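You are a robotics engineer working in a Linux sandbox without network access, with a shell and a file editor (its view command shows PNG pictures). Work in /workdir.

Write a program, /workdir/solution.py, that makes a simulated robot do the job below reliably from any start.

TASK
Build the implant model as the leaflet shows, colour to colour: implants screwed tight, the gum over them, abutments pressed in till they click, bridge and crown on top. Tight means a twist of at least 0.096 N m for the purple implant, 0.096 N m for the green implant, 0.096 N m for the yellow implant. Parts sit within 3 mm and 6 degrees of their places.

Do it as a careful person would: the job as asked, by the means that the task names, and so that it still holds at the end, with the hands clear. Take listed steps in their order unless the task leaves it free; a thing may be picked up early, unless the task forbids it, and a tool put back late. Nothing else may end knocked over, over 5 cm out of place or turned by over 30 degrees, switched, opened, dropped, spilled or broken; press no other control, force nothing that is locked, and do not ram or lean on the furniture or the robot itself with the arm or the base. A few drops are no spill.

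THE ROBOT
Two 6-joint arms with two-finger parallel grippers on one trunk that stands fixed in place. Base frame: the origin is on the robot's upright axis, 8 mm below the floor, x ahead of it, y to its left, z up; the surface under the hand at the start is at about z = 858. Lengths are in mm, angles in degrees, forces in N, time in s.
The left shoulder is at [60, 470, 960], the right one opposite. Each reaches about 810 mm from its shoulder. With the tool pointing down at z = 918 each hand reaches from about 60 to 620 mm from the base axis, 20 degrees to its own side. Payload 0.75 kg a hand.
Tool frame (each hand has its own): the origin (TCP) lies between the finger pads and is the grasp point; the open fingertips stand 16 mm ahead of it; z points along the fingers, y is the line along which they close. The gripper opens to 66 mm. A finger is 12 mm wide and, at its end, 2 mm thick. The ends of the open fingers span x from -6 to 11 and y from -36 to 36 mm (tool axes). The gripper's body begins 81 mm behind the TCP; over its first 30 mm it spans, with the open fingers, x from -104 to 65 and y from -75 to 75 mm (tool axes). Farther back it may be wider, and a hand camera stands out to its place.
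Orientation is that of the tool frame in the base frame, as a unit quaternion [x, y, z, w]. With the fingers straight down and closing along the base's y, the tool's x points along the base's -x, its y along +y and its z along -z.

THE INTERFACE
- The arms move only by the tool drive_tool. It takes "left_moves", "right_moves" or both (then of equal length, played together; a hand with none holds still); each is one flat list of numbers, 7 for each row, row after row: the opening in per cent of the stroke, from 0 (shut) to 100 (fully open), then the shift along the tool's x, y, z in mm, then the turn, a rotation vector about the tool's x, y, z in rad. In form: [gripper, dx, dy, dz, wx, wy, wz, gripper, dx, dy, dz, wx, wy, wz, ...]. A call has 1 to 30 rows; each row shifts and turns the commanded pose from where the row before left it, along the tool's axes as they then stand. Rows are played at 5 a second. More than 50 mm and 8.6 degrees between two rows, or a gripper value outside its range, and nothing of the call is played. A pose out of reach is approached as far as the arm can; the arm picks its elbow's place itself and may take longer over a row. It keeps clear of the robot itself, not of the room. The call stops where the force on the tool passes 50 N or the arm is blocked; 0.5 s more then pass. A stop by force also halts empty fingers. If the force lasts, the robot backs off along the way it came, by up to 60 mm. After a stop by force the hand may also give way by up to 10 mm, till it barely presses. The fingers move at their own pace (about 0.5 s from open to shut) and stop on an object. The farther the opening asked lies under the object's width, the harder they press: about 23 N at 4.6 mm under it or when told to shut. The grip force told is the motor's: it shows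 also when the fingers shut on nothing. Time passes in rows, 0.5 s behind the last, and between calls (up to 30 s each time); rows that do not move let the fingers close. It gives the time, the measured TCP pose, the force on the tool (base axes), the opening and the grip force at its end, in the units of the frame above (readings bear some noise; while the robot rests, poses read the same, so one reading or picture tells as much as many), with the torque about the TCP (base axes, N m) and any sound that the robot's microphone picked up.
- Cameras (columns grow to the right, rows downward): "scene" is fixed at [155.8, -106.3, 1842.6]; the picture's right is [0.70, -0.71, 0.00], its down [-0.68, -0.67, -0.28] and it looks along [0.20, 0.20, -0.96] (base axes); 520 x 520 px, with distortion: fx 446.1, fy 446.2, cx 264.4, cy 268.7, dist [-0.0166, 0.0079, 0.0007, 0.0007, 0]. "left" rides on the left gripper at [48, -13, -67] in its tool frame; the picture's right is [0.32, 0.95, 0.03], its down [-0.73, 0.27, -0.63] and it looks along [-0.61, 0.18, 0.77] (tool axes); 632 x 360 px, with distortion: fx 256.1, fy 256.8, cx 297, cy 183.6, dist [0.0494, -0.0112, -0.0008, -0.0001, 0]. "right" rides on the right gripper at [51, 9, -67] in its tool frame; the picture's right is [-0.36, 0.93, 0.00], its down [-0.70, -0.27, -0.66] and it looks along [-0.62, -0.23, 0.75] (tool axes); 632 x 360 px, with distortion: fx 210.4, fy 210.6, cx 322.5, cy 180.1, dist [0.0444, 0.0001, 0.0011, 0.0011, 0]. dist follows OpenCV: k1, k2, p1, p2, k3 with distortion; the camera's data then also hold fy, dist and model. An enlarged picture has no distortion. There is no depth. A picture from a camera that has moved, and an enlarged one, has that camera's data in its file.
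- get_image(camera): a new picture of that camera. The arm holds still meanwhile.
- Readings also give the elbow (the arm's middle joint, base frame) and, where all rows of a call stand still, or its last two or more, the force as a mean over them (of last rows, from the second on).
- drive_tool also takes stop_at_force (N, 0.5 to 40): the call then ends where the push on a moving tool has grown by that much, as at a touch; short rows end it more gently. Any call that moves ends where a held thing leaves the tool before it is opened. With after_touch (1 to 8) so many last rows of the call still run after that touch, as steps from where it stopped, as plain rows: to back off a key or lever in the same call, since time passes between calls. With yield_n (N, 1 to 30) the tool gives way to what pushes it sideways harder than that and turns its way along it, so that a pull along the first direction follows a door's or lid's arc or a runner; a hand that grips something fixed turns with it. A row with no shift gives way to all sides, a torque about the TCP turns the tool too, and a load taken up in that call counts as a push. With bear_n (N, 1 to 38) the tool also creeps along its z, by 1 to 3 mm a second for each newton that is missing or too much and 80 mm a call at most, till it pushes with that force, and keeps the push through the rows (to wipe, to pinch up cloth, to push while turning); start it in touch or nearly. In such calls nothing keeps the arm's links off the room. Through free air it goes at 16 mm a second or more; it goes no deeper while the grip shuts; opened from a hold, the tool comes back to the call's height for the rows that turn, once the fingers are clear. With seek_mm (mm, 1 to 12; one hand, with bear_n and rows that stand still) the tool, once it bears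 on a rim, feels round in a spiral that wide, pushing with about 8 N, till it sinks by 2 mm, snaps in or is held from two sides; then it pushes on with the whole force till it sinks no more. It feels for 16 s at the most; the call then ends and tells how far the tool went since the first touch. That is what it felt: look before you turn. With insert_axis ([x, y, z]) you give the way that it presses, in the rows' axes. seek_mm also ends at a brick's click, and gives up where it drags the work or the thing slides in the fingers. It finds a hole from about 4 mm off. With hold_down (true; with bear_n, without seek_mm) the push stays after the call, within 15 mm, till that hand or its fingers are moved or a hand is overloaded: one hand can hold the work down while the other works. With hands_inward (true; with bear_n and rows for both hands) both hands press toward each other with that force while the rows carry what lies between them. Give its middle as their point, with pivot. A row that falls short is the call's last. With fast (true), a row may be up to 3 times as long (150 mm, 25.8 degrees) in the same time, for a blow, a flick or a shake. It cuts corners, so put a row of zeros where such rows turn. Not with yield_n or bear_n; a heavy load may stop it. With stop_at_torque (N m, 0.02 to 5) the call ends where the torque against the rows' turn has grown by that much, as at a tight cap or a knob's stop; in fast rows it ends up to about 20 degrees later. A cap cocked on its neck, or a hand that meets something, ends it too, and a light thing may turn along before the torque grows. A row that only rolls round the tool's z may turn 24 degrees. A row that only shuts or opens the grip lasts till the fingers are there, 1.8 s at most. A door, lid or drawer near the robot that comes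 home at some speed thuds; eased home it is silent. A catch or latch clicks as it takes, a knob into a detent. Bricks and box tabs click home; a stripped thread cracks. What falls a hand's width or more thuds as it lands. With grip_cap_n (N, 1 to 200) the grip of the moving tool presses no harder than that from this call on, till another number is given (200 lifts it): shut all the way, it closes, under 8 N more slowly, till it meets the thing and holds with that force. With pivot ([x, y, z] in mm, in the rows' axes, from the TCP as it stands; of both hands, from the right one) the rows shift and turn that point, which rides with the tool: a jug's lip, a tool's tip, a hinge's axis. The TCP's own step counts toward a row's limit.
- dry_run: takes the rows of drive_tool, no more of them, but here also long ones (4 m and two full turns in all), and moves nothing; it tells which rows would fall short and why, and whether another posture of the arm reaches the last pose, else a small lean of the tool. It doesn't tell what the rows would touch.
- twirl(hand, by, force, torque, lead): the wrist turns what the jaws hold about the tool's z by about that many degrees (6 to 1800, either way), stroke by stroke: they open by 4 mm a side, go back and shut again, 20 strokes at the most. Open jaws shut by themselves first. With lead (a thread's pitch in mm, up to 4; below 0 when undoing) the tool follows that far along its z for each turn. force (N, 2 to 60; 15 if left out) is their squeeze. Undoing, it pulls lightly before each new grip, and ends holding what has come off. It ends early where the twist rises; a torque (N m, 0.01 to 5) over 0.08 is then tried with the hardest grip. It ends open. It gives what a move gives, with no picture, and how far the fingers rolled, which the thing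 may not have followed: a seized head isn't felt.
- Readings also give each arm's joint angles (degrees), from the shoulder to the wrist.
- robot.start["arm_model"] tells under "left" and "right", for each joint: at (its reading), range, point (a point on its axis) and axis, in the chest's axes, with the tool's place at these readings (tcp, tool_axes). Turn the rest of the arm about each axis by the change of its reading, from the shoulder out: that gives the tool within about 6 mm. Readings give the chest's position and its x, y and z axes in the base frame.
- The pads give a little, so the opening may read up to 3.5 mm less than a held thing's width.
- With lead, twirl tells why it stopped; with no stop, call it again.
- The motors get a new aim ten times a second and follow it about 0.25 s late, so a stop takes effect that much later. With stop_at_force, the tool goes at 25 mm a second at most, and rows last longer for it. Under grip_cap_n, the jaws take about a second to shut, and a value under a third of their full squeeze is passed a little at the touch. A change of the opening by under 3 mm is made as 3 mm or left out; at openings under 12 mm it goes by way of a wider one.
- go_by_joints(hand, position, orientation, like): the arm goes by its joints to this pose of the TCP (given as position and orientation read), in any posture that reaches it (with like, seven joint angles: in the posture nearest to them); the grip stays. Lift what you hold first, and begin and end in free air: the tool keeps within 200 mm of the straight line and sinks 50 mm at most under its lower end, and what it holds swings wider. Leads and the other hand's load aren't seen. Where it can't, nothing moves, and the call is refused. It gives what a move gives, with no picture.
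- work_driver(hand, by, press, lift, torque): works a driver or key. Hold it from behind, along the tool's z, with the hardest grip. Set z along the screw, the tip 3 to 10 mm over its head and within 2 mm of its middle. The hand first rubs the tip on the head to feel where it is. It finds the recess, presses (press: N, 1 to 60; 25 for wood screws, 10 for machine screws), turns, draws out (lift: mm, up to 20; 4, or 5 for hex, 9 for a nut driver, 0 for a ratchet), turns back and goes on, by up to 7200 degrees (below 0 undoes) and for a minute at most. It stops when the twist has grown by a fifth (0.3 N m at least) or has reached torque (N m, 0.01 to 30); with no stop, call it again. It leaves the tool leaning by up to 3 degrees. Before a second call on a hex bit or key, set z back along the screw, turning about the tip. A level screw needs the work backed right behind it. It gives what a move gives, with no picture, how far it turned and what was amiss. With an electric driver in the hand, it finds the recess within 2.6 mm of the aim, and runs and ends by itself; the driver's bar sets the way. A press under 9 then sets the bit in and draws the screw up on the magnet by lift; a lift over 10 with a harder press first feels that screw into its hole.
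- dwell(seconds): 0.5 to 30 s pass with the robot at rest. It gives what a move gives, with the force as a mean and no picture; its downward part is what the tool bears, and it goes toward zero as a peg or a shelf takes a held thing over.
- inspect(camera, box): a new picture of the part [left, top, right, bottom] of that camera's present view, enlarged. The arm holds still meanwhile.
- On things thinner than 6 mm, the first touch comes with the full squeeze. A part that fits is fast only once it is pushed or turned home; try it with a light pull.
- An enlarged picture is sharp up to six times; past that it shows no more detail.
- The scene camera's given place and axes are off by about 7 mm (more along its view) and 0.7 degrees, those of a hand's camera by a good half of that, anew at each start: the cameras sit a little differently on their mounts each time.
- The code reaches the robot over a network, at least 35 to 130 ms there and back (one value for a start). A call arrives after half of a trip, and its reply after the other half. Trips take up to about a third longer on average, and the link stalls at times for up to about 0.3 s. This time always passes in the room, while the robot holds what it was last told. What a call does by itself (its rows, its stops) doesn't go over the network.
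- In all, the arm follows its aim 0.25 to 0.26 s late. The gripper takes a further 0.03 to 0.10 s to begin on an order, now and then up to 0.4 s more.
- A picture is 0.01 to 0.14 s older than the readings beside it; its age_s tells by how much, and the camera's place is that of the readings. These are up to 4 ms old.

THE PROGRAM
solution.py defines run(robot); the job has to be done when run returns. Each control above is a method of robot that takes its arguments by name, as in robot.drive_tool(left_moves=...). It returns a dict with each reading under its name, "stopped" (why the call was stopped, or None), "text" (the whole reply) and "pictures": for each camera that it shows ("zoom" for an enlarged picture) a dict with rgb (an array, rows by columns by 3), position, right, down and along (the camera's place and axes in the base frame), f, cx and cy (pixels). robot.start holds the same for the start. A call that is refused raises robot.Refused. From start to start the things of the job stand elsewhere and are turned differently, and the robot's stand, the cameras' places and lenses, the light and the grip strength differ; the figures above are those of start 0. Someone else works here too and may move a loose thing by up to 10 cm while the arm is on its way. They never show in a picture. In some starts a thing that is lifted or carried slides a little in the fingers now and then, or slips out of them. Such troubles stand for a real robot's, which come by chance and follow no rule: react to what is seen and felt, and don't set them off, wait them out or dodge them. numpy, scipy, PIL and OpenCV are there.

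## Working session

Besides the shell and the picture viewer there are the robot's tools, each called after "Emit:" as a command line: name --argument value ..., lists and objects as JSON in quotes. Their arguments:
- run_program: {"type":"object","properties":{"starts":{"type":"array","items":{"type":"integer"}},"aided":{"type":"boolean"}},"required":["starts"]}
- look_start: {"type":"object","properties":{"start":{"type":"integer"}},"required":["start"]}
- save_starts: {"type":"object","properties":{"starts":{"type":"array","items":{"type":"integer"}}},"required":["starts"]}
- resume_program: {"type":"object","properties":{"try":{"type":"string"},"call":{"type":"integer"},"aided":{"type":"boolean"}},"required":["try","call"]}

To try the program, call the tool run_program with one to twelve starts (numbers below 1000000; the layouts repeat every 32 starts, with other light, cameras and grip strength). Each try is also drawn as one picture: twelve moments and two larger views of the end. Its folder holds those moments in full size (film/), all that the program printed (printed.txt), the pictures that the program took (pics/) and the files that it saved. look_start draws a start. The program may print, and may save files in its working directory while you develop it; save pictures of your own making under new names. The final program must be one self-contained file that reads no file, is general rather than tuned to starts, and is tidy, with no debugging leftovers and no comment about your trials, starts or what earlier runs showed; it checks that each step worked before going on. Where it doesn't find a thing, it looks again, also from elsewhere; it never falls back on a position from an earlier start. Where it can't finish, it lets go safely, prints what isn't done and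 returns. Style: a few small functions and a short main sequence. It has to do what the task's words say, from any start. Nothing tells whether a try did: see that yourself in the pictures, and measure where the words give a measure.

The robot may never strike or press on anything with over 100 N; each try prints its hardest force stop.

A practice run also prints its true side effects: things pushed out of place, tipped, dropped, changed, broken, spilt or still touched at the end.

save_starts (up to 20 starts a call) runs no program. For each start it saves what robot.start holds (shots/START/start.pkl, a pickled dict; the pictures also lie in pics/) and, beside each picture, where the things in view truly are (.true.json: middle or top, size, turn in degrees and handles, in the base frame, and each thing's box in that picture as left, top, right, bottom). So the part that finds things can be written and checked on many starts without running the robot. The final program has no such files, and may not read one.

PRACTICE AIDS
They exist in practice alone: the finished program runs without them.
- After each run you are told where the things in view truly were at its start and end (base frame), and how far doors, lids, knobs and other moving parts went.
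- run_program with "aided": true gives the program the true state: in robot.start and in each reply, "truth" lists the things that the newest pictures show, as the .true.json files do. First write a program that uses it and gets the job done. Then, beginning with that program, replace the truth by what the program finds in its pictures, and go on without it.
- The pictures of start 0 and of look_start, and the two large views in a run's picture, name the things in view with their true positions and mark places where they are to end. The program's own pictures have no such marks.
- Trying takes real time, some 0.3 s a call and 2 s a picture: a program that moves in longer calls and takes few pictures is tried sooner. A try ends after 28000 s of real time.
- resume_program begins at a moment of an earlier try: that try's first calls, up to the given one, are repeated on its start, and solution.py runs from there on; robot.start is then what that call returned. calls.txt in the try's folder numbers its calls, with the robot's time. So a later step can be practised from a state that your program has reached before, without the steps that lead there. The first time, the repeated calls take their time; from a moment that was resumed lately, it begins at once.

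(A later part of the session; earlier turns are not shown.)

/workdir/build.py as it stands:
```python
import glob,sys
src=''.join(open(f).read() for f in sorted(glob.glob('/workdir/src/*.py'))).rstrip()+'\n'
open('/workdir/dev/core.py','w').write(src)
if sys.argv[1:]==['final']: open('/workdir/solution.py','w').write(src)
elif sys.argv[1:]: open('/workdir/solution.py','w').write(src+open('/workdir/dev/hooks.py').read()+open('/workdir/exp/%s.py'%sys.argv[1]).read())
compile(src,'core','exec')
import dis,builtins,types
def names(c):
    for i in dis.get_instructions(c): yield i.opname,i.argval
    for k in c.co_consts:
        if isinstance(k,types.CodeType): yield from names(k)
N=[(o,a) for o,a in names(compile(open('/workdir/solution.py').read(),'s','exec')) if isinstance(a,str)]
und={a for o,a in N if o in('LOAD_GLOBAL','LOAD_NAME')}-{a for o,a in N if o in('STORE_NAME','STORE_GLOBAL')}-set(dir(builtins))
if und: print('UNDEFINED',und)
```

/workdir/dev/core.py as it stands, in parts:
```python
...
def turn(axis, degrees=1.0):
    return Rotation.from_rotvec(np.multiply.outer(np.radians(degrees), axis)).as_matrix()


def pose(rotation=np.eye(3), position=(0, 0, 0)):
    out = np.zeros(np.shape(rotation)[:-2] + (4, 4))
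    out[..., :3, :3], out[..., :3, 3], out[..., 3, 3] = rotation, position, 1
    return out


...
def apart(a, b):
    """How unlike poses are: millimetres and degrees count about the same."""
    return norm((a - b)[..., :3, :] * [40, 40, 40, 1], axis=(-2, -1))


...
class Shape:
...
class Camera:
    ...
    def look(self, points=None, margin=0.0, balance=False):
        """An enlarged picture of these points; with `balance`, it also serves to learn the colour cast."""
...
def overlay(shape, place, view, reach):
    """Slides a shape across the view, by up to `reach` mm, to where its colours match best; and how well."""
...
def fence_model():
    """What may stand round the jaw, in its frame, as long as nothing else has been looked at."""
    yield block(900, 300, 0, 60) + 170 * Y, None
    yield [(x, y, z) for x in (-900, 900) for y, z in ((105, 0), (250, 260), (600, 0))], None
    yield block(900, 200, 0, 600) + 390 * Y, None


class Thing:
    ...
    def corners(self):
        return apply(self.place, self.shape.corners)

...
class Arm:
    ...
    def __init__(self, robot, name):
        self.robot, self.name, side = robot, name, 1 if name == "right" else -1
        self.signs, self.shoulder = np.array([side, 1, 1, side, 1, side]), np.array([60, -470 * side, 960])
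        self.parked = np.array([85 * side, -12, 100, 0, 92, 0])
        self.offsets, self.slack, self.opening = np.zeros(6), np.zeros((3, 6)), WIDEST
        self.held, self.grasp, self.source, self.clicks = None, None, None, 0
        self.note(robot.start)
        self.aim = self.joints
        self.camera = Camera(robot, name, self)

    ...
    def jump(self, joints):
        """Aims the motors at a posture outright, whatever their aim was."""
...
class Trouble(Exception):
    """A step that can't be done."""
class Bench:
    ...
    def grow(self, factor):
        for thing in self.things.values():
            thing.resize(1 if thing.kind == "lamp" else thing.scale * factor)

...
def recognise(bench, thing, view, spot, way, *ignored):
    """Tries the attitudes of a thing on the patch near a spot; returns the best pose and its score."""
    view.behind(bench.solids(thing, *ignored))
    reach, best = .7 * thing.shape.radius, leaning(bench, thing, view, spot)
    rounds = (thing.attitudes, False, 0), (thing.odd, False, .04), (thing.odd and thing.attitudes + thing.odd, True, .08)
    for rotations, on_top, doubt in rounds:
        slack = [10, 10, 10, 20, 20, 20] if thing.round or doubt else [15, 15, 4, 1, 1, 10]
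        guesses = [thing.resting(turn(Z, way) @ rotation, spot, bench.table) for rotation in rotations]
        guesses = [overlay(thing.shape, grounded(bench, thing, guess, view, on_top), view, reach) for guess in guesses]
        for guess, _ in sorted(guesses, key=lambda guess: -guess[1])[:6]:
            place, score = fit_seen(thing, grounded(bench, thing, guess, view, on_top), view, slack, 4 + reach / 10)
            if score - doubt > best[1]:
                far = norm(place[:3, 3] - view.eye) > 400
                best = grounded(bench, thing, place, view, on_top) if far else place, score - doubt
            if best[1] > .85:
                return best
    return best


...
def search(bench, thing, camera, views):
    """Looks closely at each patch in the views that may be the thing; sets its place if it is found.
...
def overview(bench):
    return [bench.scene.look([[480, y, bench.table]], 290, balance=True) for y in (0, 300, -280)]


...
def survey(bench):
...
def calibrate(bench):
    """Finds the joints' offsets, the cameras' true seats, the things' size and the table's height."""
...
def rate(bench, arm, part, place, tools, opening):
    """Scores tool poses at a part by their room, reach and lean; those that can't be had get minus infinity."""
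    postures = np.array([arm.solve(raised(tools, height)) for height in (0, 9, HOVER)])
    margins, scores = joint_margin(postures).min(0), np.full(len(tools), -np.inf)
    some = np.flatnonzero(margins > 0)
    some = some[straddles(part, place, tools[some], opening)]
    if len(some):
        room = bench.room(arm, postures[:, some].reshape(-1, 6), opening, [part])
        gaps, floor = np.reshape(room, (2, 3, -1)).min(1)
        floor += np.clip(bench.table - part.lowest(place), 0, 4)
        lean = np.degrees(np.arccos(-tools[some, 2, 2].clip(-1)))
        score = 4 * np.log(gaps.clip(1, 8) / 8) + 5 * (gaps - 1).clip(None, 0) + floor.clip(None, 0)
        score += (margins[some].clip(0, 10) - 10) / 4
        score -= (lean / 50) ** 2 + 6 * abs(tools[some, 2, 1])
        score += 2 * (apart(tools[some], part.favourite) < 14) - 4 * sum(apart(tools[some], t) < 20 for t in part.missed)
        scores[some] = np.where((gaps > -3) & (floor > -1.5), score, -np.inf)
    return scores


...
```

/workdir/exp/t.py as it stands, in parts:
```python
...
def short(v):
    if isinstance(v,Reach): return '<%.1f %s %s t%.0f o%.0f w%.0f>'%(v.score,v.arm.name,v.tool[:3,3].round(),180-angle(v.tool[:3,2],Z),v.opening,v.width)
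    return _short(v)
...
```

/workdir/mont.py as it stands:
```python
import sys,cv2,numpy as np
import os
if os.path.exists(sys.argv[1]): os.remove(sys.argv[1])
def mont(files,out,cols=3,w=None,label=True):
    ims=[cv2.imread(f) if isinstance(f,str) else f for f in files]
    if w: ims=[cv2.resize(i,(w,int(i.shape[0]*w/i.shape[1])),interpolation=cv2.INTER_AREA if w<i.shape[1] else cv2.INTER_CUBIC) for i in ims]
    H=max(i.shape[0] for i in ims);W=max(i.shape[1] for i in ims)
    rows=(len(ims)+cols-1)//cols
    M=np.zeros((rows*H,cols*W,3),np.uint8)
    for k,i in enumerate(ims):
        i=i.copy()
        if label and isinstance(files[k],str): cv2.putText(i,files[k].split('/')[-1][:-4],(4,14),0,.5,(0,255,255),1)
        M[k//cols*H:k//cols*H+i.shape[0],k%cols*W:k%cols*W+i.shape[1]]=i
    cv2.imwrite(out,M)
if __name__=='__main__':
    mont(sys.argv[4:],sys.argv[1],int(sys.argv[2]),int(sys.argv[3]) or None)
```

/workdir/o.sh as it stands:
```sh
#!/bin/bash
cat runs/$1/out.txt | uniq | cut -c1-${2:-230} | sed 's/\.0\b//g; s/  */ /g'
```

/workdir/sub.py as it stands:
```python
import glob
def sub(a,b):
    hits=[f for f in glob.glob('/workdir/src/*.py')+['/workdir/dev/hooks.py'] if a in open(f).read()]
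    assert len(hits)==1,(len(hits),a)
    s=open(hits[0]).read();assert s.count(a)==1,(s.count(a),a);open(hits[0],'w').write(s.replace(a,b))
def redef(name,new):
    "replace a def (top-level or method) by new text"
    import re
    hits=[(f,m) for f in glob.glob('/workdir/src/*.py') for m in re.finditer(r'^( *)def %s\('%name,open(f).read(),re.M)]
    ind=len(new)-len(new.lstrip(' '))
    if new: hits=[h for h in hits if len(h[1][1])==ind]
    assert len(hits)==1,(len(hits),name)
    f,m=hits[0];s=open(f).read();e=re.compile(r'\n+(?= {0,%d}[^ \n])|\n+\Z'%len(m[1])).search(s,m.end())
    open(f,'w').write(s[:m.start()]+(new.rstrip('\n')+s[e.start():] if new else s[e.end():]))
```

View /workdir/tmp/m.png

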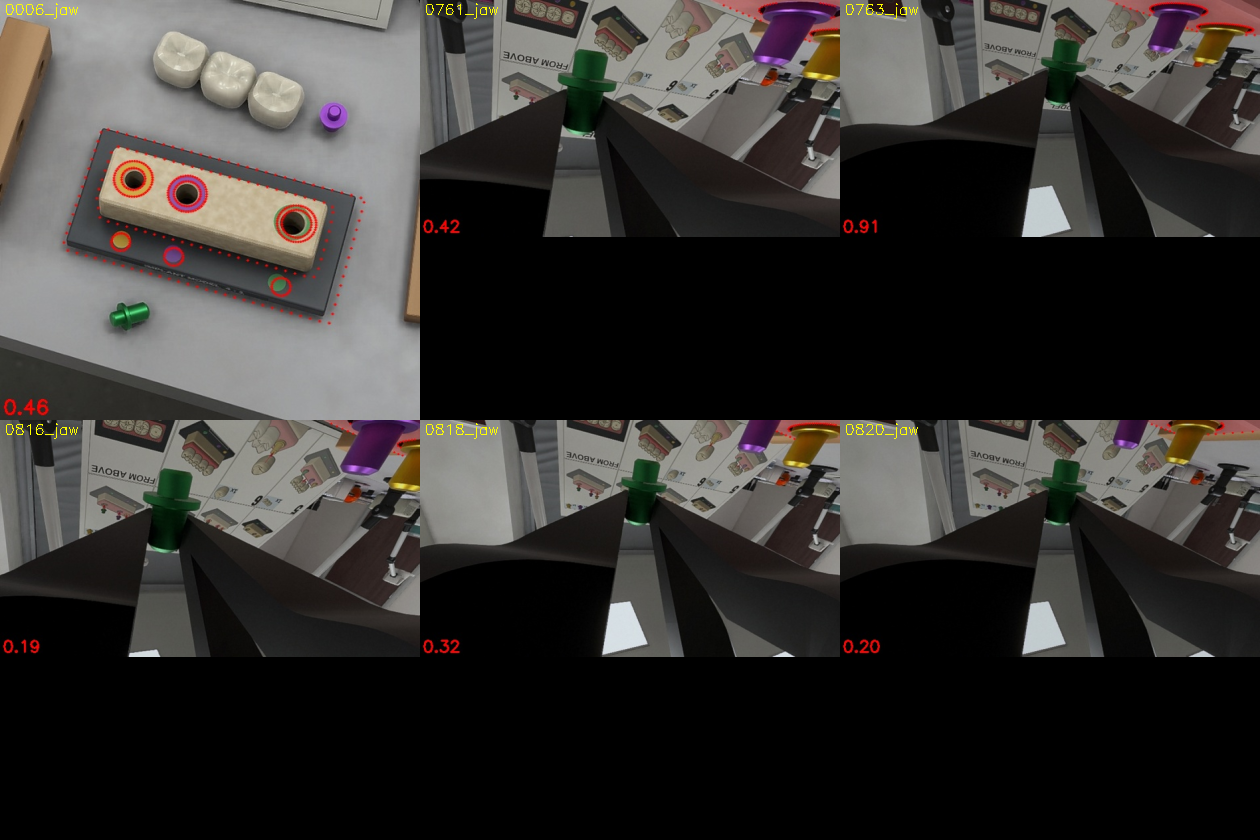

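```bash
cd /workdir && cat > dev/stats.py <<'EOF'
import re,glob,sys,collections
rows=[]
for pat in sys.argv[1:]:
  for f in sorted(glob.glob('/workdir/runs/%s_*/out.txt'%pat)):
    cur=None
    for l in open(f):
        m=re.search(r'\[(\d+) \d+s\] insert\((.*?) <(\S+) (\w+) .* t(\d+) o',l)
        if m: cur=dict(run=f.split('/')[-2],n=int(m[1]),kind=m[2].split()[-1],lean=int(m[5]),fails=0,gl=0,ok=None);rows.append(cur)
        elif cur:
            if re.search(r'press\(.*-> (False|None)',l): cur['fails']+=1
            if re.search(r'glimpse\(.*jaw\) -> False',l): cur['gl']+=1
            if 'insert ->' in l: cur['ok']='True' in l;cur=None
g=collections.defaultdict(list)
for r in rows: g[r['kind'],r['lean']//10*10].append(r)
for k in sorted(g): print(k,len(g[k]),'with fails',sum(r['fails']>0 for r in g[k]),'glimpse fails',sum(r['gl']>0 for r in g[k]),'not ok',sum(not r['ok'] for r in g[k]))
print([(r['run'],r['n'],r['kind'],r['lean'],r['fails'],r['gl']) for r in rows if r['fails'] or r['gl']])
EOF
python dev/stats.py 034 039 040
```

```text
('abutment', 60) 5 with fails 1 glimpse fails 0 not ok 0
('abutment', 70) 92 with fails 11 glimpse fails 4 not ok 1
('abutment', 80) 10 with fails 1 glimpse fails 2 not ok 0
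('bridge', 0) 3 with fails 0 glimpse fails 0 not ok 0
('bridge', 10) 2 with fails 0 glimpse fails 0 not ok 0
('bridge', 20) 5 with fails 0 glimpse fails 0 not ok 0
('bridge', 30) 13 with fails 0 glimpse fails 0 not ok 0
('bridge', 40) 6 with fails 0 glimpse fails 0 not ok 0
('bridge', 50) 7 with fails 0 glimpse fails 0 not ok 0
('crown', 0) 8 with fails 0 glimpse fails 0 not ok 0
('crown', 10) 10 with fails 0 glimpse fails 0 not ok 0
('crown', 20) 7 with fails 0 glimpse fails 0 not ok 0
('crown', 30) 6 with fails 0 glimpse fails 0 not ok 0
('crown', 40) 3 with fails 0 glimpse fails 0 not ok 0
('crown', 50) 1 with fails 0 glimpse fails 0 not ok 0
('gum', 0) 17 with fails 0 glimpse fails 0 not ok 0
('gum', 10) 12 with fails 0 glimpse fails 0 not ok 0
('gum', 20) 6 with fails 0 glimpse fails 0 not ok 0
('gum', 30) 2 with fails 0 glimpse fails 0 not ok 0
('implant', 0) 2 with fails 0 glimpse fails 0 not ok 0
('implant', 20) 1 with fails 0 glimpse fails 0 not ok 0
('implant', 30) 13 with fails 0 glimpse fails 0 not ok 0
('implant', 40) 13 with fails 0 glimpse fails 0 not ok 0
('implant', 50) 18 with fails 0 glimpse fails 0 not ok 0
('implant', 60) 33 with fails 0 glimpse fails 0 not ok 0
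('implant', 70) 9 with fails 0 glimpse fails 0 not ok 0
('implant', 80) 19 with fails 0 glimpse fails 0 not ok 0
[('034_start3', 595, 'abutment', 75, 1, 0), ('034_start33', 701, 'abutment', 75, 0, 1), ('034_start34', 793, 'abutment', 83, 1, 0), ('034_start37', 890, 'abutment', 75, 1, 0), ('034_start37', 931, 'abutment', 75, 1, 0), ('034_start40', 972, 'abutment', 83, 0, 1), ('034_start42', 650, 'abutment', 82, 0, 1), ('034_start45', 739, 'abutment', 75, 3, 0), ('034_start46', 724, 'abutment', 67, 1, 0), ('034_start50', 654, 'abutment', 75, 1, 0), ('039_start66', 683, 'abutment', 75, 6, 0), ('039_start66', 827, 'abutment', 75, 1, 0), ('040_start109', 759, 'abutment', 75, 3, 4), ('040_start84', 887, 'abutment', 75, 1, 0), ('040_start98', 646, 'abutment', 75, 1, 1), ('040_start99', 628, 'abutment', 75, 0, 2), ('040_start99', 734, 'abutment', 75, 1, 0)]
```

```bash
cd /workdir && python - <<'EOF'
from sub import *
sub('''    rounds = (thing.attitudes, False, 0), (thing.odd, False, .04), (thing.odd and thing.attitudes + thing.odd, True, .08)
    for rotations, on_top, doubt in rounds:
''','''    every = thing.attitudes + thing.odd if thing.odd else []
    for rotations, on_top, doubt in ((thing.attitudes, False, 0), (thing.odd, False, .04), (every, True, .08)):
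''')
sub('''        score += 2 * (apart(tools[some], part.favourite) < 14) - 4 * sum(apart(tools[some], t) < 20 for t in part.missed)
''','''        score += 2 * (apart(tools[some], part.favourite) < 14)
        score -= 4 * sum(apart(tools[some], missed) < 20 for missed in part.missed)
''')
sub('''        self.aim = self.joints
        self.camera''','''        self.aim = self.first = self.joints
        self.camera''')
redef('prepare','''def find_jaw(bench, arm):
    """Looks for the jaw with the scene camera, or with an arm's camera from where that arm began."""
    if arm is None:
        return search(bench, bench.jaw, bench.scene, overview(bench))
    arm.jump(arm.first)
    seen = search(bench, bench.jaw, arm.camera, [arm.camera.look(balance=True)])
    arm.jump(arm.parked)
    if seen:
        bench.jaw.place = overlay(bench.jaw.shape, bench.jaw.place, bench.scene.look(bench.jaw.corners(), 60), 60)[0]
    return seen


def prepare(bench):
    for arm in bench.arms:
        arm.jump(arm.parked)
    for arm, scale in itertools.product((None, *bench.arms), (.96, .92, 1, .88, 1.04, .94, .98)):
        bench.grow(scale / bench.jaw.scale)
        if find_jaw(bench, arm):
            bench.fences = [(Shape(fence_model()), pose(turn(Z, -90), bench.jaw.place[:3, 3]))]
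            if calibrate(bench):
                return survey(bench)
    raise Trouble("the jaw model was not seen well enough")
''')
EOF
cat exp/all.py > exp/t.py; cat >> exp/t.py <<'EOF'
_fj=find_jaw
def find_jaw(b,a):
    r=a is not None and _fj(b,a);print('find_jaw',short(a),b.jaw.scale,r,r and short(b.jaw.place));return r
def mount(b,p): raise Trouble('test')
EOF
python build.py t
```

```text
(no output)
```

Emit:
run_program --starts '[104,97,109]' --aided true

```text
start 104: the program ran to its end; ended at 121 s after 92 calls; force stops 0; side effects: none; picture: runs/041_start104/film.png
truly, at the start (base frame, mm): gum mask middle [597.0, -315.0, 849.0], turned -170.0 degrees; single crown middle [467.0, 213.0, 858.0], turned -25.0 degrees; dental bridge middle [561.0, 291.0, 858.0], turned -71.0 degrees; purple implant middle [409.0, 241.0, 852.0], turned 112.0 degrees; green implant middle [407.0, -22.0, 852.0], turned -154.0 degrees; yellow implant middle [422.0, -75.0, 852.0], turned 83.0 degrees; green abutment middle [634.0, -250.0, 851.0], turned -130.0 degrees; yellow abutment middle [610.0, -57.0, 856.0], turned 0.0 degrees; purple abutment middle [478.0, -213.0, 851.0], turned -55.0 degrees; abutment stand middle [534.0, -248.0, 851.0], turned -82.0 degrees; implant stand middle [486.0, 84.0, 859.0], turned -87.0 degrees; jawbone model middle [498.0, -85.0, 870.0], turned -84.0 degrees; end lamp lower arm middle [785.0, -160.0, 1119.0], turned to 0.0 degrees (shut -30.0, open 30.0)
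truly, at the end (base frame, mm): gum mask middle [597.0, -315.0, 849.0], turned -170.0 degrees; single crown middle [467.0, 213.0, 858.0], turned -25.0 degrees; dental bridge middle [561.0, 291.0, 858.0], turned -71.0 degrees; purple implant middle [409.0, 241.0, 852.0], turned 112.0 degrees; green implant middle [407.0, -22.0, 852.0], turned -154.0 degrees; yellow implant middle [422.0, -75.0, 852.0], turned 83.0 degrees; green abutment middle [634.0, -250.0, 851.0], turned -130.0 degrees; yellow abutment middle [610.0, -57.0, 856.0], turned 0.0 degrees; purple abutment middle [478.0, -213.0, 851.0], turned -55.0 degrees
truly, parts that move: end lamp lower arm turns from -30 (shut) to 30 (open) degrees: 0 at the start, 0 to 0 on the way, 0 at the end; end lamp swivel turns from -70 (shut) to 70 (open) degrees: 0 at the start, 0 to 0 on the way, 0 at the end; syringe screw plunger turns from 0 (shut) to 360 (open) degrees: 0 at the start, 0 to 0 on the way, 0 at the end; syringe screw plunger turns from 0 (shut) to 360 (open) degrees: -0 at the start, -0 to -0 on the way, -0 at the end; syringe screw plunger turns from 0 (shut) to 360 (open) degrees: 0 at the start, 0 to 0 on the way, 0 at the end; syringe screw plunger turns from 0 (shut) to 360 (open) degrees: 0 at the start, 0 to 0 on the way, 0 at the end; syringe screw plunger turns from 0 (shut) to 360 (open) degrees: 0 at the start, 0 to 0 on the way, 0 at the end; syringe screw plunger turns from 0 (shut) to 360 (open) degrees: 0 at the start, 0 to 0 on the way, 0 at the end
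VERDICT 9 False

start 97: the program ran to its end; ended at 166 s after 113 calls; force stops 0; side effects: none; picture: runs/041_start97/film.png
truly, at the start (base frame, mm): gum mask middle [354.0, -387.0, 865.0], turned -18.0 degrees; single crown middle [405.0, 127.0, 874.0], turned -45.0 degrees; dental bridge middle [409.0, 293.0, 874.0], turned 14.0 degrees; purple implant middle [274.0, 133.0, 868.0], turned -89.0 degrees; green implant middle [332.0, 123.0, 868.0], turned 95.0 degrees; yellow implant middle [468.0, 164.0, 867.0], turned -29.0 degrees; green abutment middle [381.0, -356.0, 867.0], turned -138.0 degrees; yellow abutment middle [472.0, -69.0, 867.0], turned 42.0 degrees; purple abutment middle [298.0, -370.0, 877.0], turned 165.0 degrees; abutment stand middle [382.0, -305.0, 867.0], turned -93.0 degrees; teaching lamp lower arm middle [671.0, 526.0, 1119.0], turned to 0.0 degrees (shut -30.0, open 30.0); end lamp lower arm middle [626.0, -268.0, 1135.0], turned to 0.0 degrees (shut -30.0, open 30.0); jawbone model middle [353.0, -148.0, 885.0], turned -92.0 degrees; teaching lamp swivel middle [618.0, 505.0, 903.0], turned to -0.0 degrees (shut -70.0, open 70.0); end lamp swivel middle [594.0, -288.0, 903.0], turned to 0.0 degrees (shut -70.0, open 70.0); syringe screw plunger middle [739.0, 437.0, 948.0], turned to -0.0 degrees (shut 0.0, open 360.0)
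truly, at the end (base frame, mm): gum mask middle [354.0, -387.0, 865.0], turned -18.0 degrees; single crown middle [405.0, 127.0, 874.0], turned -45.0 degrees; dental bridge middle [409.0, 293.0, 874.0], turned 14.0 degrees; purple implant middle [274.0, 133.0, 868.0], turned -89.0 degrees; green implant middle [332.0, 123.0, 868.0], turned 95.0 degrees; yellow implant middle [468.0, 164.0, 867.0], turned -29.0 degrees; green abutment middle [381.0, -356.0, 867.0], turned -138.0 degrees; yellow abutment middle [472.0, -69.0, 867.0], turned 42.0 degrees; purple abutment middle [298.0, -370.0, 877.0], turned 165.0 degrees; jawbone model middle [353.0, -148.0, 885.0], turned -92.0 degrees; abutment stand middle [382.0, -305.0, 867.0], turned -93.0 degrees; implant stand middle [372.0, 24.0, 875.0], turned -89.0 degrees
truly, parts that move: teaching lamp lower arm turns from -30 (shut) to 30 (open) degrees: 0 at the start, 0 to 0 on the way, 0 at the end; end lamp lower arm turns from -30 (shut) to 30 (open) degrees: 0 at the start, 0 to 0 on the way, 0 at the end; teaching lamp swivel turns from -70 (shut) to 70 (open) degrees: -0 at the start, -0 to -0 on the way, -0 at the end; end lamp swivel turns from -70 (shut) to 70 (open) degrees: 0 at the start, 0 to 0 on the way, 0 at the end; syringe screw plunger turns from 0 (shut) to 360 (open) degrees: -0 at the start, -0 to -0 on the way, -0 at the end; syringe screw plunger turns from 0 (shut) to 360 (open) degrees: -0 at the start, -0 to -0 on the way, -0 at the end; syringe screw plunger turns from 0 (shut) to 360 (open) degrees: 0 at the start, 0 to 0 on the way, 0 at the end; syringe screw plunger turns from 0 (shut) to 360 (open) degrees: -0 at the start, -0 to -0 on the way, -0 at the end
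VERDICT 9 False

start 109: the program ran to its end; ended at 51 s after 47 calls; force stops 0; side effects: none; picture: runs/041_start109/film.png
truly, at the start (base frame, mm): gum mask middle [392.0, -259.0, 861.0], turned -27.0 degrees; single crown middle [431.0, 268.0, 870.0], turned -147.0 degrees; dental bridge middle [550.0, -9.0, 870.0], turned -110.0 degrees; purple implant middle [442.0, 211.0, 864.0], turned -20.0 degrees; green implant middle [547.0, 315.0, 864.0], turned -25.0 degrees; yellow implant middle [498.0, 377.0, 864.0], turned 115.0 degrees; green abutment middle [361.0, 47.0, 863.0], turned -114.0 degrees; yellow abutment middle [493.0, -215.0, 863.0], turned -137.0 degrees; purple abutment middle [525.0, -89.0, 868.0], turned 18.0 degrees; jawbone model middle [438.0, -6.0, 881.0], turned -101.0 degrees; implant stand middle [493.0, 157.0, 877.0], turned -156.0 degrees; abutment stand middle [453.0, -177.0, 864.0], turned -94.0 degrees; end lamp lower arm middle [686.0, -167.0, 1132.0], turned to 0.0 degrees (shut -30.0, open 30.0); end lamp swivel middle [651.0, -182.0, 900.0], turned to 0.0 degrees (shut -70.0, open 70.0)
truly, at the end (base frame, mm): gum mask middle [392.0, -259.0, 861.0], turned -27.0 degrees; single crown middle [431.0, 268.0, 870.0], turned -147.0 degrees; dental bridge middle [550.0, -9.0, 870.0], turned -110.0 degrees; purple implant middle [442.0, 211.0, 864.0], turned -20.0 degrees; green implant middle [547.0, 315.0, 864.0], turned -25.0 degrees; yellow implant middle [498.0, 377.0, 864.0], turned 115.0 degrees; green abutment middle [361.0, 47.0, 863.0], turned -114.0 degrees; yellow abutment middle [493.0, -215.0, 863.0], turned -137.0 degrees; purple abutment middle [525.0, -89.0, 868.0], turned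 18.0 degrees; abutment stand middle [453.0, -177.0, 864.0], turned -94.0 degrees; jawbone model middle [438.0, -6.0, 881.0], turned -101.0 degrees; implant stand middle [493.0, 157.0, 877.0], turned -156.0 degrees
truly, parts that move: end lamp lower arm turns from -30 (shut) to 30 (open) degrees: 0 at the start, 0 to 0 on the way, 0 at the end; end lamp swivel turns from -70 (shut) to 70 (open) degrees: 0 at the start, 0 to 0 on the way, 0 at the end
VERDICT 9 False
```

```bash
cd /workdir && for s in 104 97 109; do ./o.sh 041_start$s 150 | grep -e find_jaw -e scale -e '= jaw' -e '= gum' -e Error -e Stopped| tail -n +8; done
```

```text
find_jaw left 0.96 True [505.5 -65. 852. ] t1.5/26 h-82.5
scale 0.9980465607596041
 = jaw [498.1 -88.9 841.9] t0/0 h-84.3 | err [0. 0. 0.] true [498, -85, 870] 0 -84
 = gum [ 595. -319.9 842.3] t0.6/111 h-170.2 | err [-2.1 -0.9 0.4] true [597, -315, 849] 0 -170
Stopped: test. Not done: yellow implant, purple implant, green implant, gum, yellow abutment, purple abutment, green abutment, bridge, crown.
find_jaw left 0.96 False False
find_jaw left 0.92 False False
find_jaw left 1 False False
find_jaw left 0.88 False False
find_jaw left 1.04 False False
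find_jaw left 0.94 False False
find_jaw left 0.98 False False
find_jaw right 0.96 True [ 358.3 -139.2 859.4] t3.9/177 h-91.9
scale 0.9605117870429759
 = jaw [ 346.7 -149.5 858.2] t0/0 h-92.5 | err [0. 0. 0.] true [353, -148, 885] 0 -92
 = gum [ 344.3 -387.8 858.3] t0.2/70 h-18.8 | err [-3.4 0.7 -0.1] true [354, -387, 865] 0 -18
Stopped: test. Not done: yellow implant, purple implant, green implant, gum, yellow abutment, purple abutment, green abutment, bridge, crown.
find_jaw left 0.96 False False
find_jaw left 0.92 False False
find_jaw left 1 False False
find_jaw left 0.88 False False
find_jaw left 1.04 False False
find_jaw left 0.94 False False
find_jaw left 0.98 False False
find_jaw right 0.96 False False
find_jaw right 0.92 False False
find_jaw right 1 False False
find_jaw right 0.88 False False
find_jaw right 1.04 False False
find_jaw right 0.94 False False
find_jaw right 0.98 False False
Stopped: the jaw model was not seen well enough. Not done: yellow implant, purple implant, green implant, gum, yellow abutment, purple abutment, green
```

```bash
cd /workdir && ls runs/041_start109/fits runs/041_start109/pics | head -30; python mont.py tmp/m.png 2 480 $(ls runs/041_start109/pics/*zoom*.png | sed -n '1p;9p')
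```

```text
runs/041_start109/fits:

runs/041_start109/pics:
000_left.json
000_left.png
000_right.json
000_right.png
000_scene.json
000_scene.png
005_zoom.json
005_zoom.png
008_zoom.json
008_zoom.png
012_zoom.json
012_zoom.png
016_zoom.json
016_zoom.png
019_zoom.json
019_zoom.png
023_zoom.json
023_zoom.png
027_zoom.json
027_zoom.png
030_zoom.json
030_zoom.png
034_zoom.json
034_zoom.png
038_zoom.json
038_zoom.png
041_zoom.json
```

View /workdir/tmp/m.png

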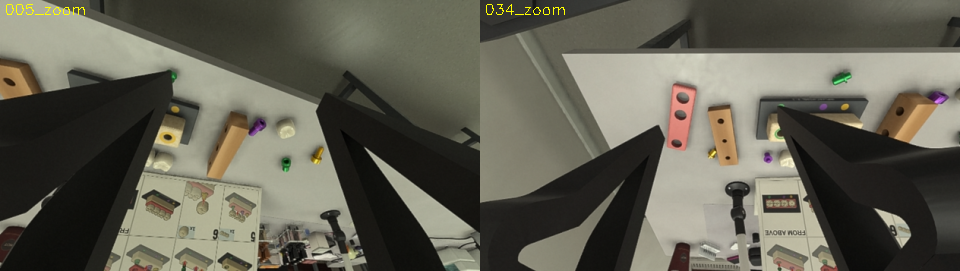

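```bash
cd /workdir && python - <<'EOF'
from sub import *
sub('''def find_jaw(bench, arm):
    """Looks for the jaw with the scene camera, or with an arm's camera from where that arm began."""''','''def find_jaw(bench, arm, roll):
    """Looks for the jaw with the scene camera, or with an arm's from where it began, with the wrist rolled."""''')
sub('''    arm.jump(arm.first)
''','''    arm.jump(arm.first + np.eye(6)[5] * roll)
''')
sub('''    for arm, scale in itertools.product((None, *bench.arms), (.96''','''    rolls = itertools.cycle((-40, 0, 40))
    for arm, scale in itertools.product((None, *bench.arms), (.96''')
sub("if find_jaw(bench, arm):","if find_jaw(bench, arm, next(rolls)):")
EOF
python build.py all
```

```text
(no output)
```

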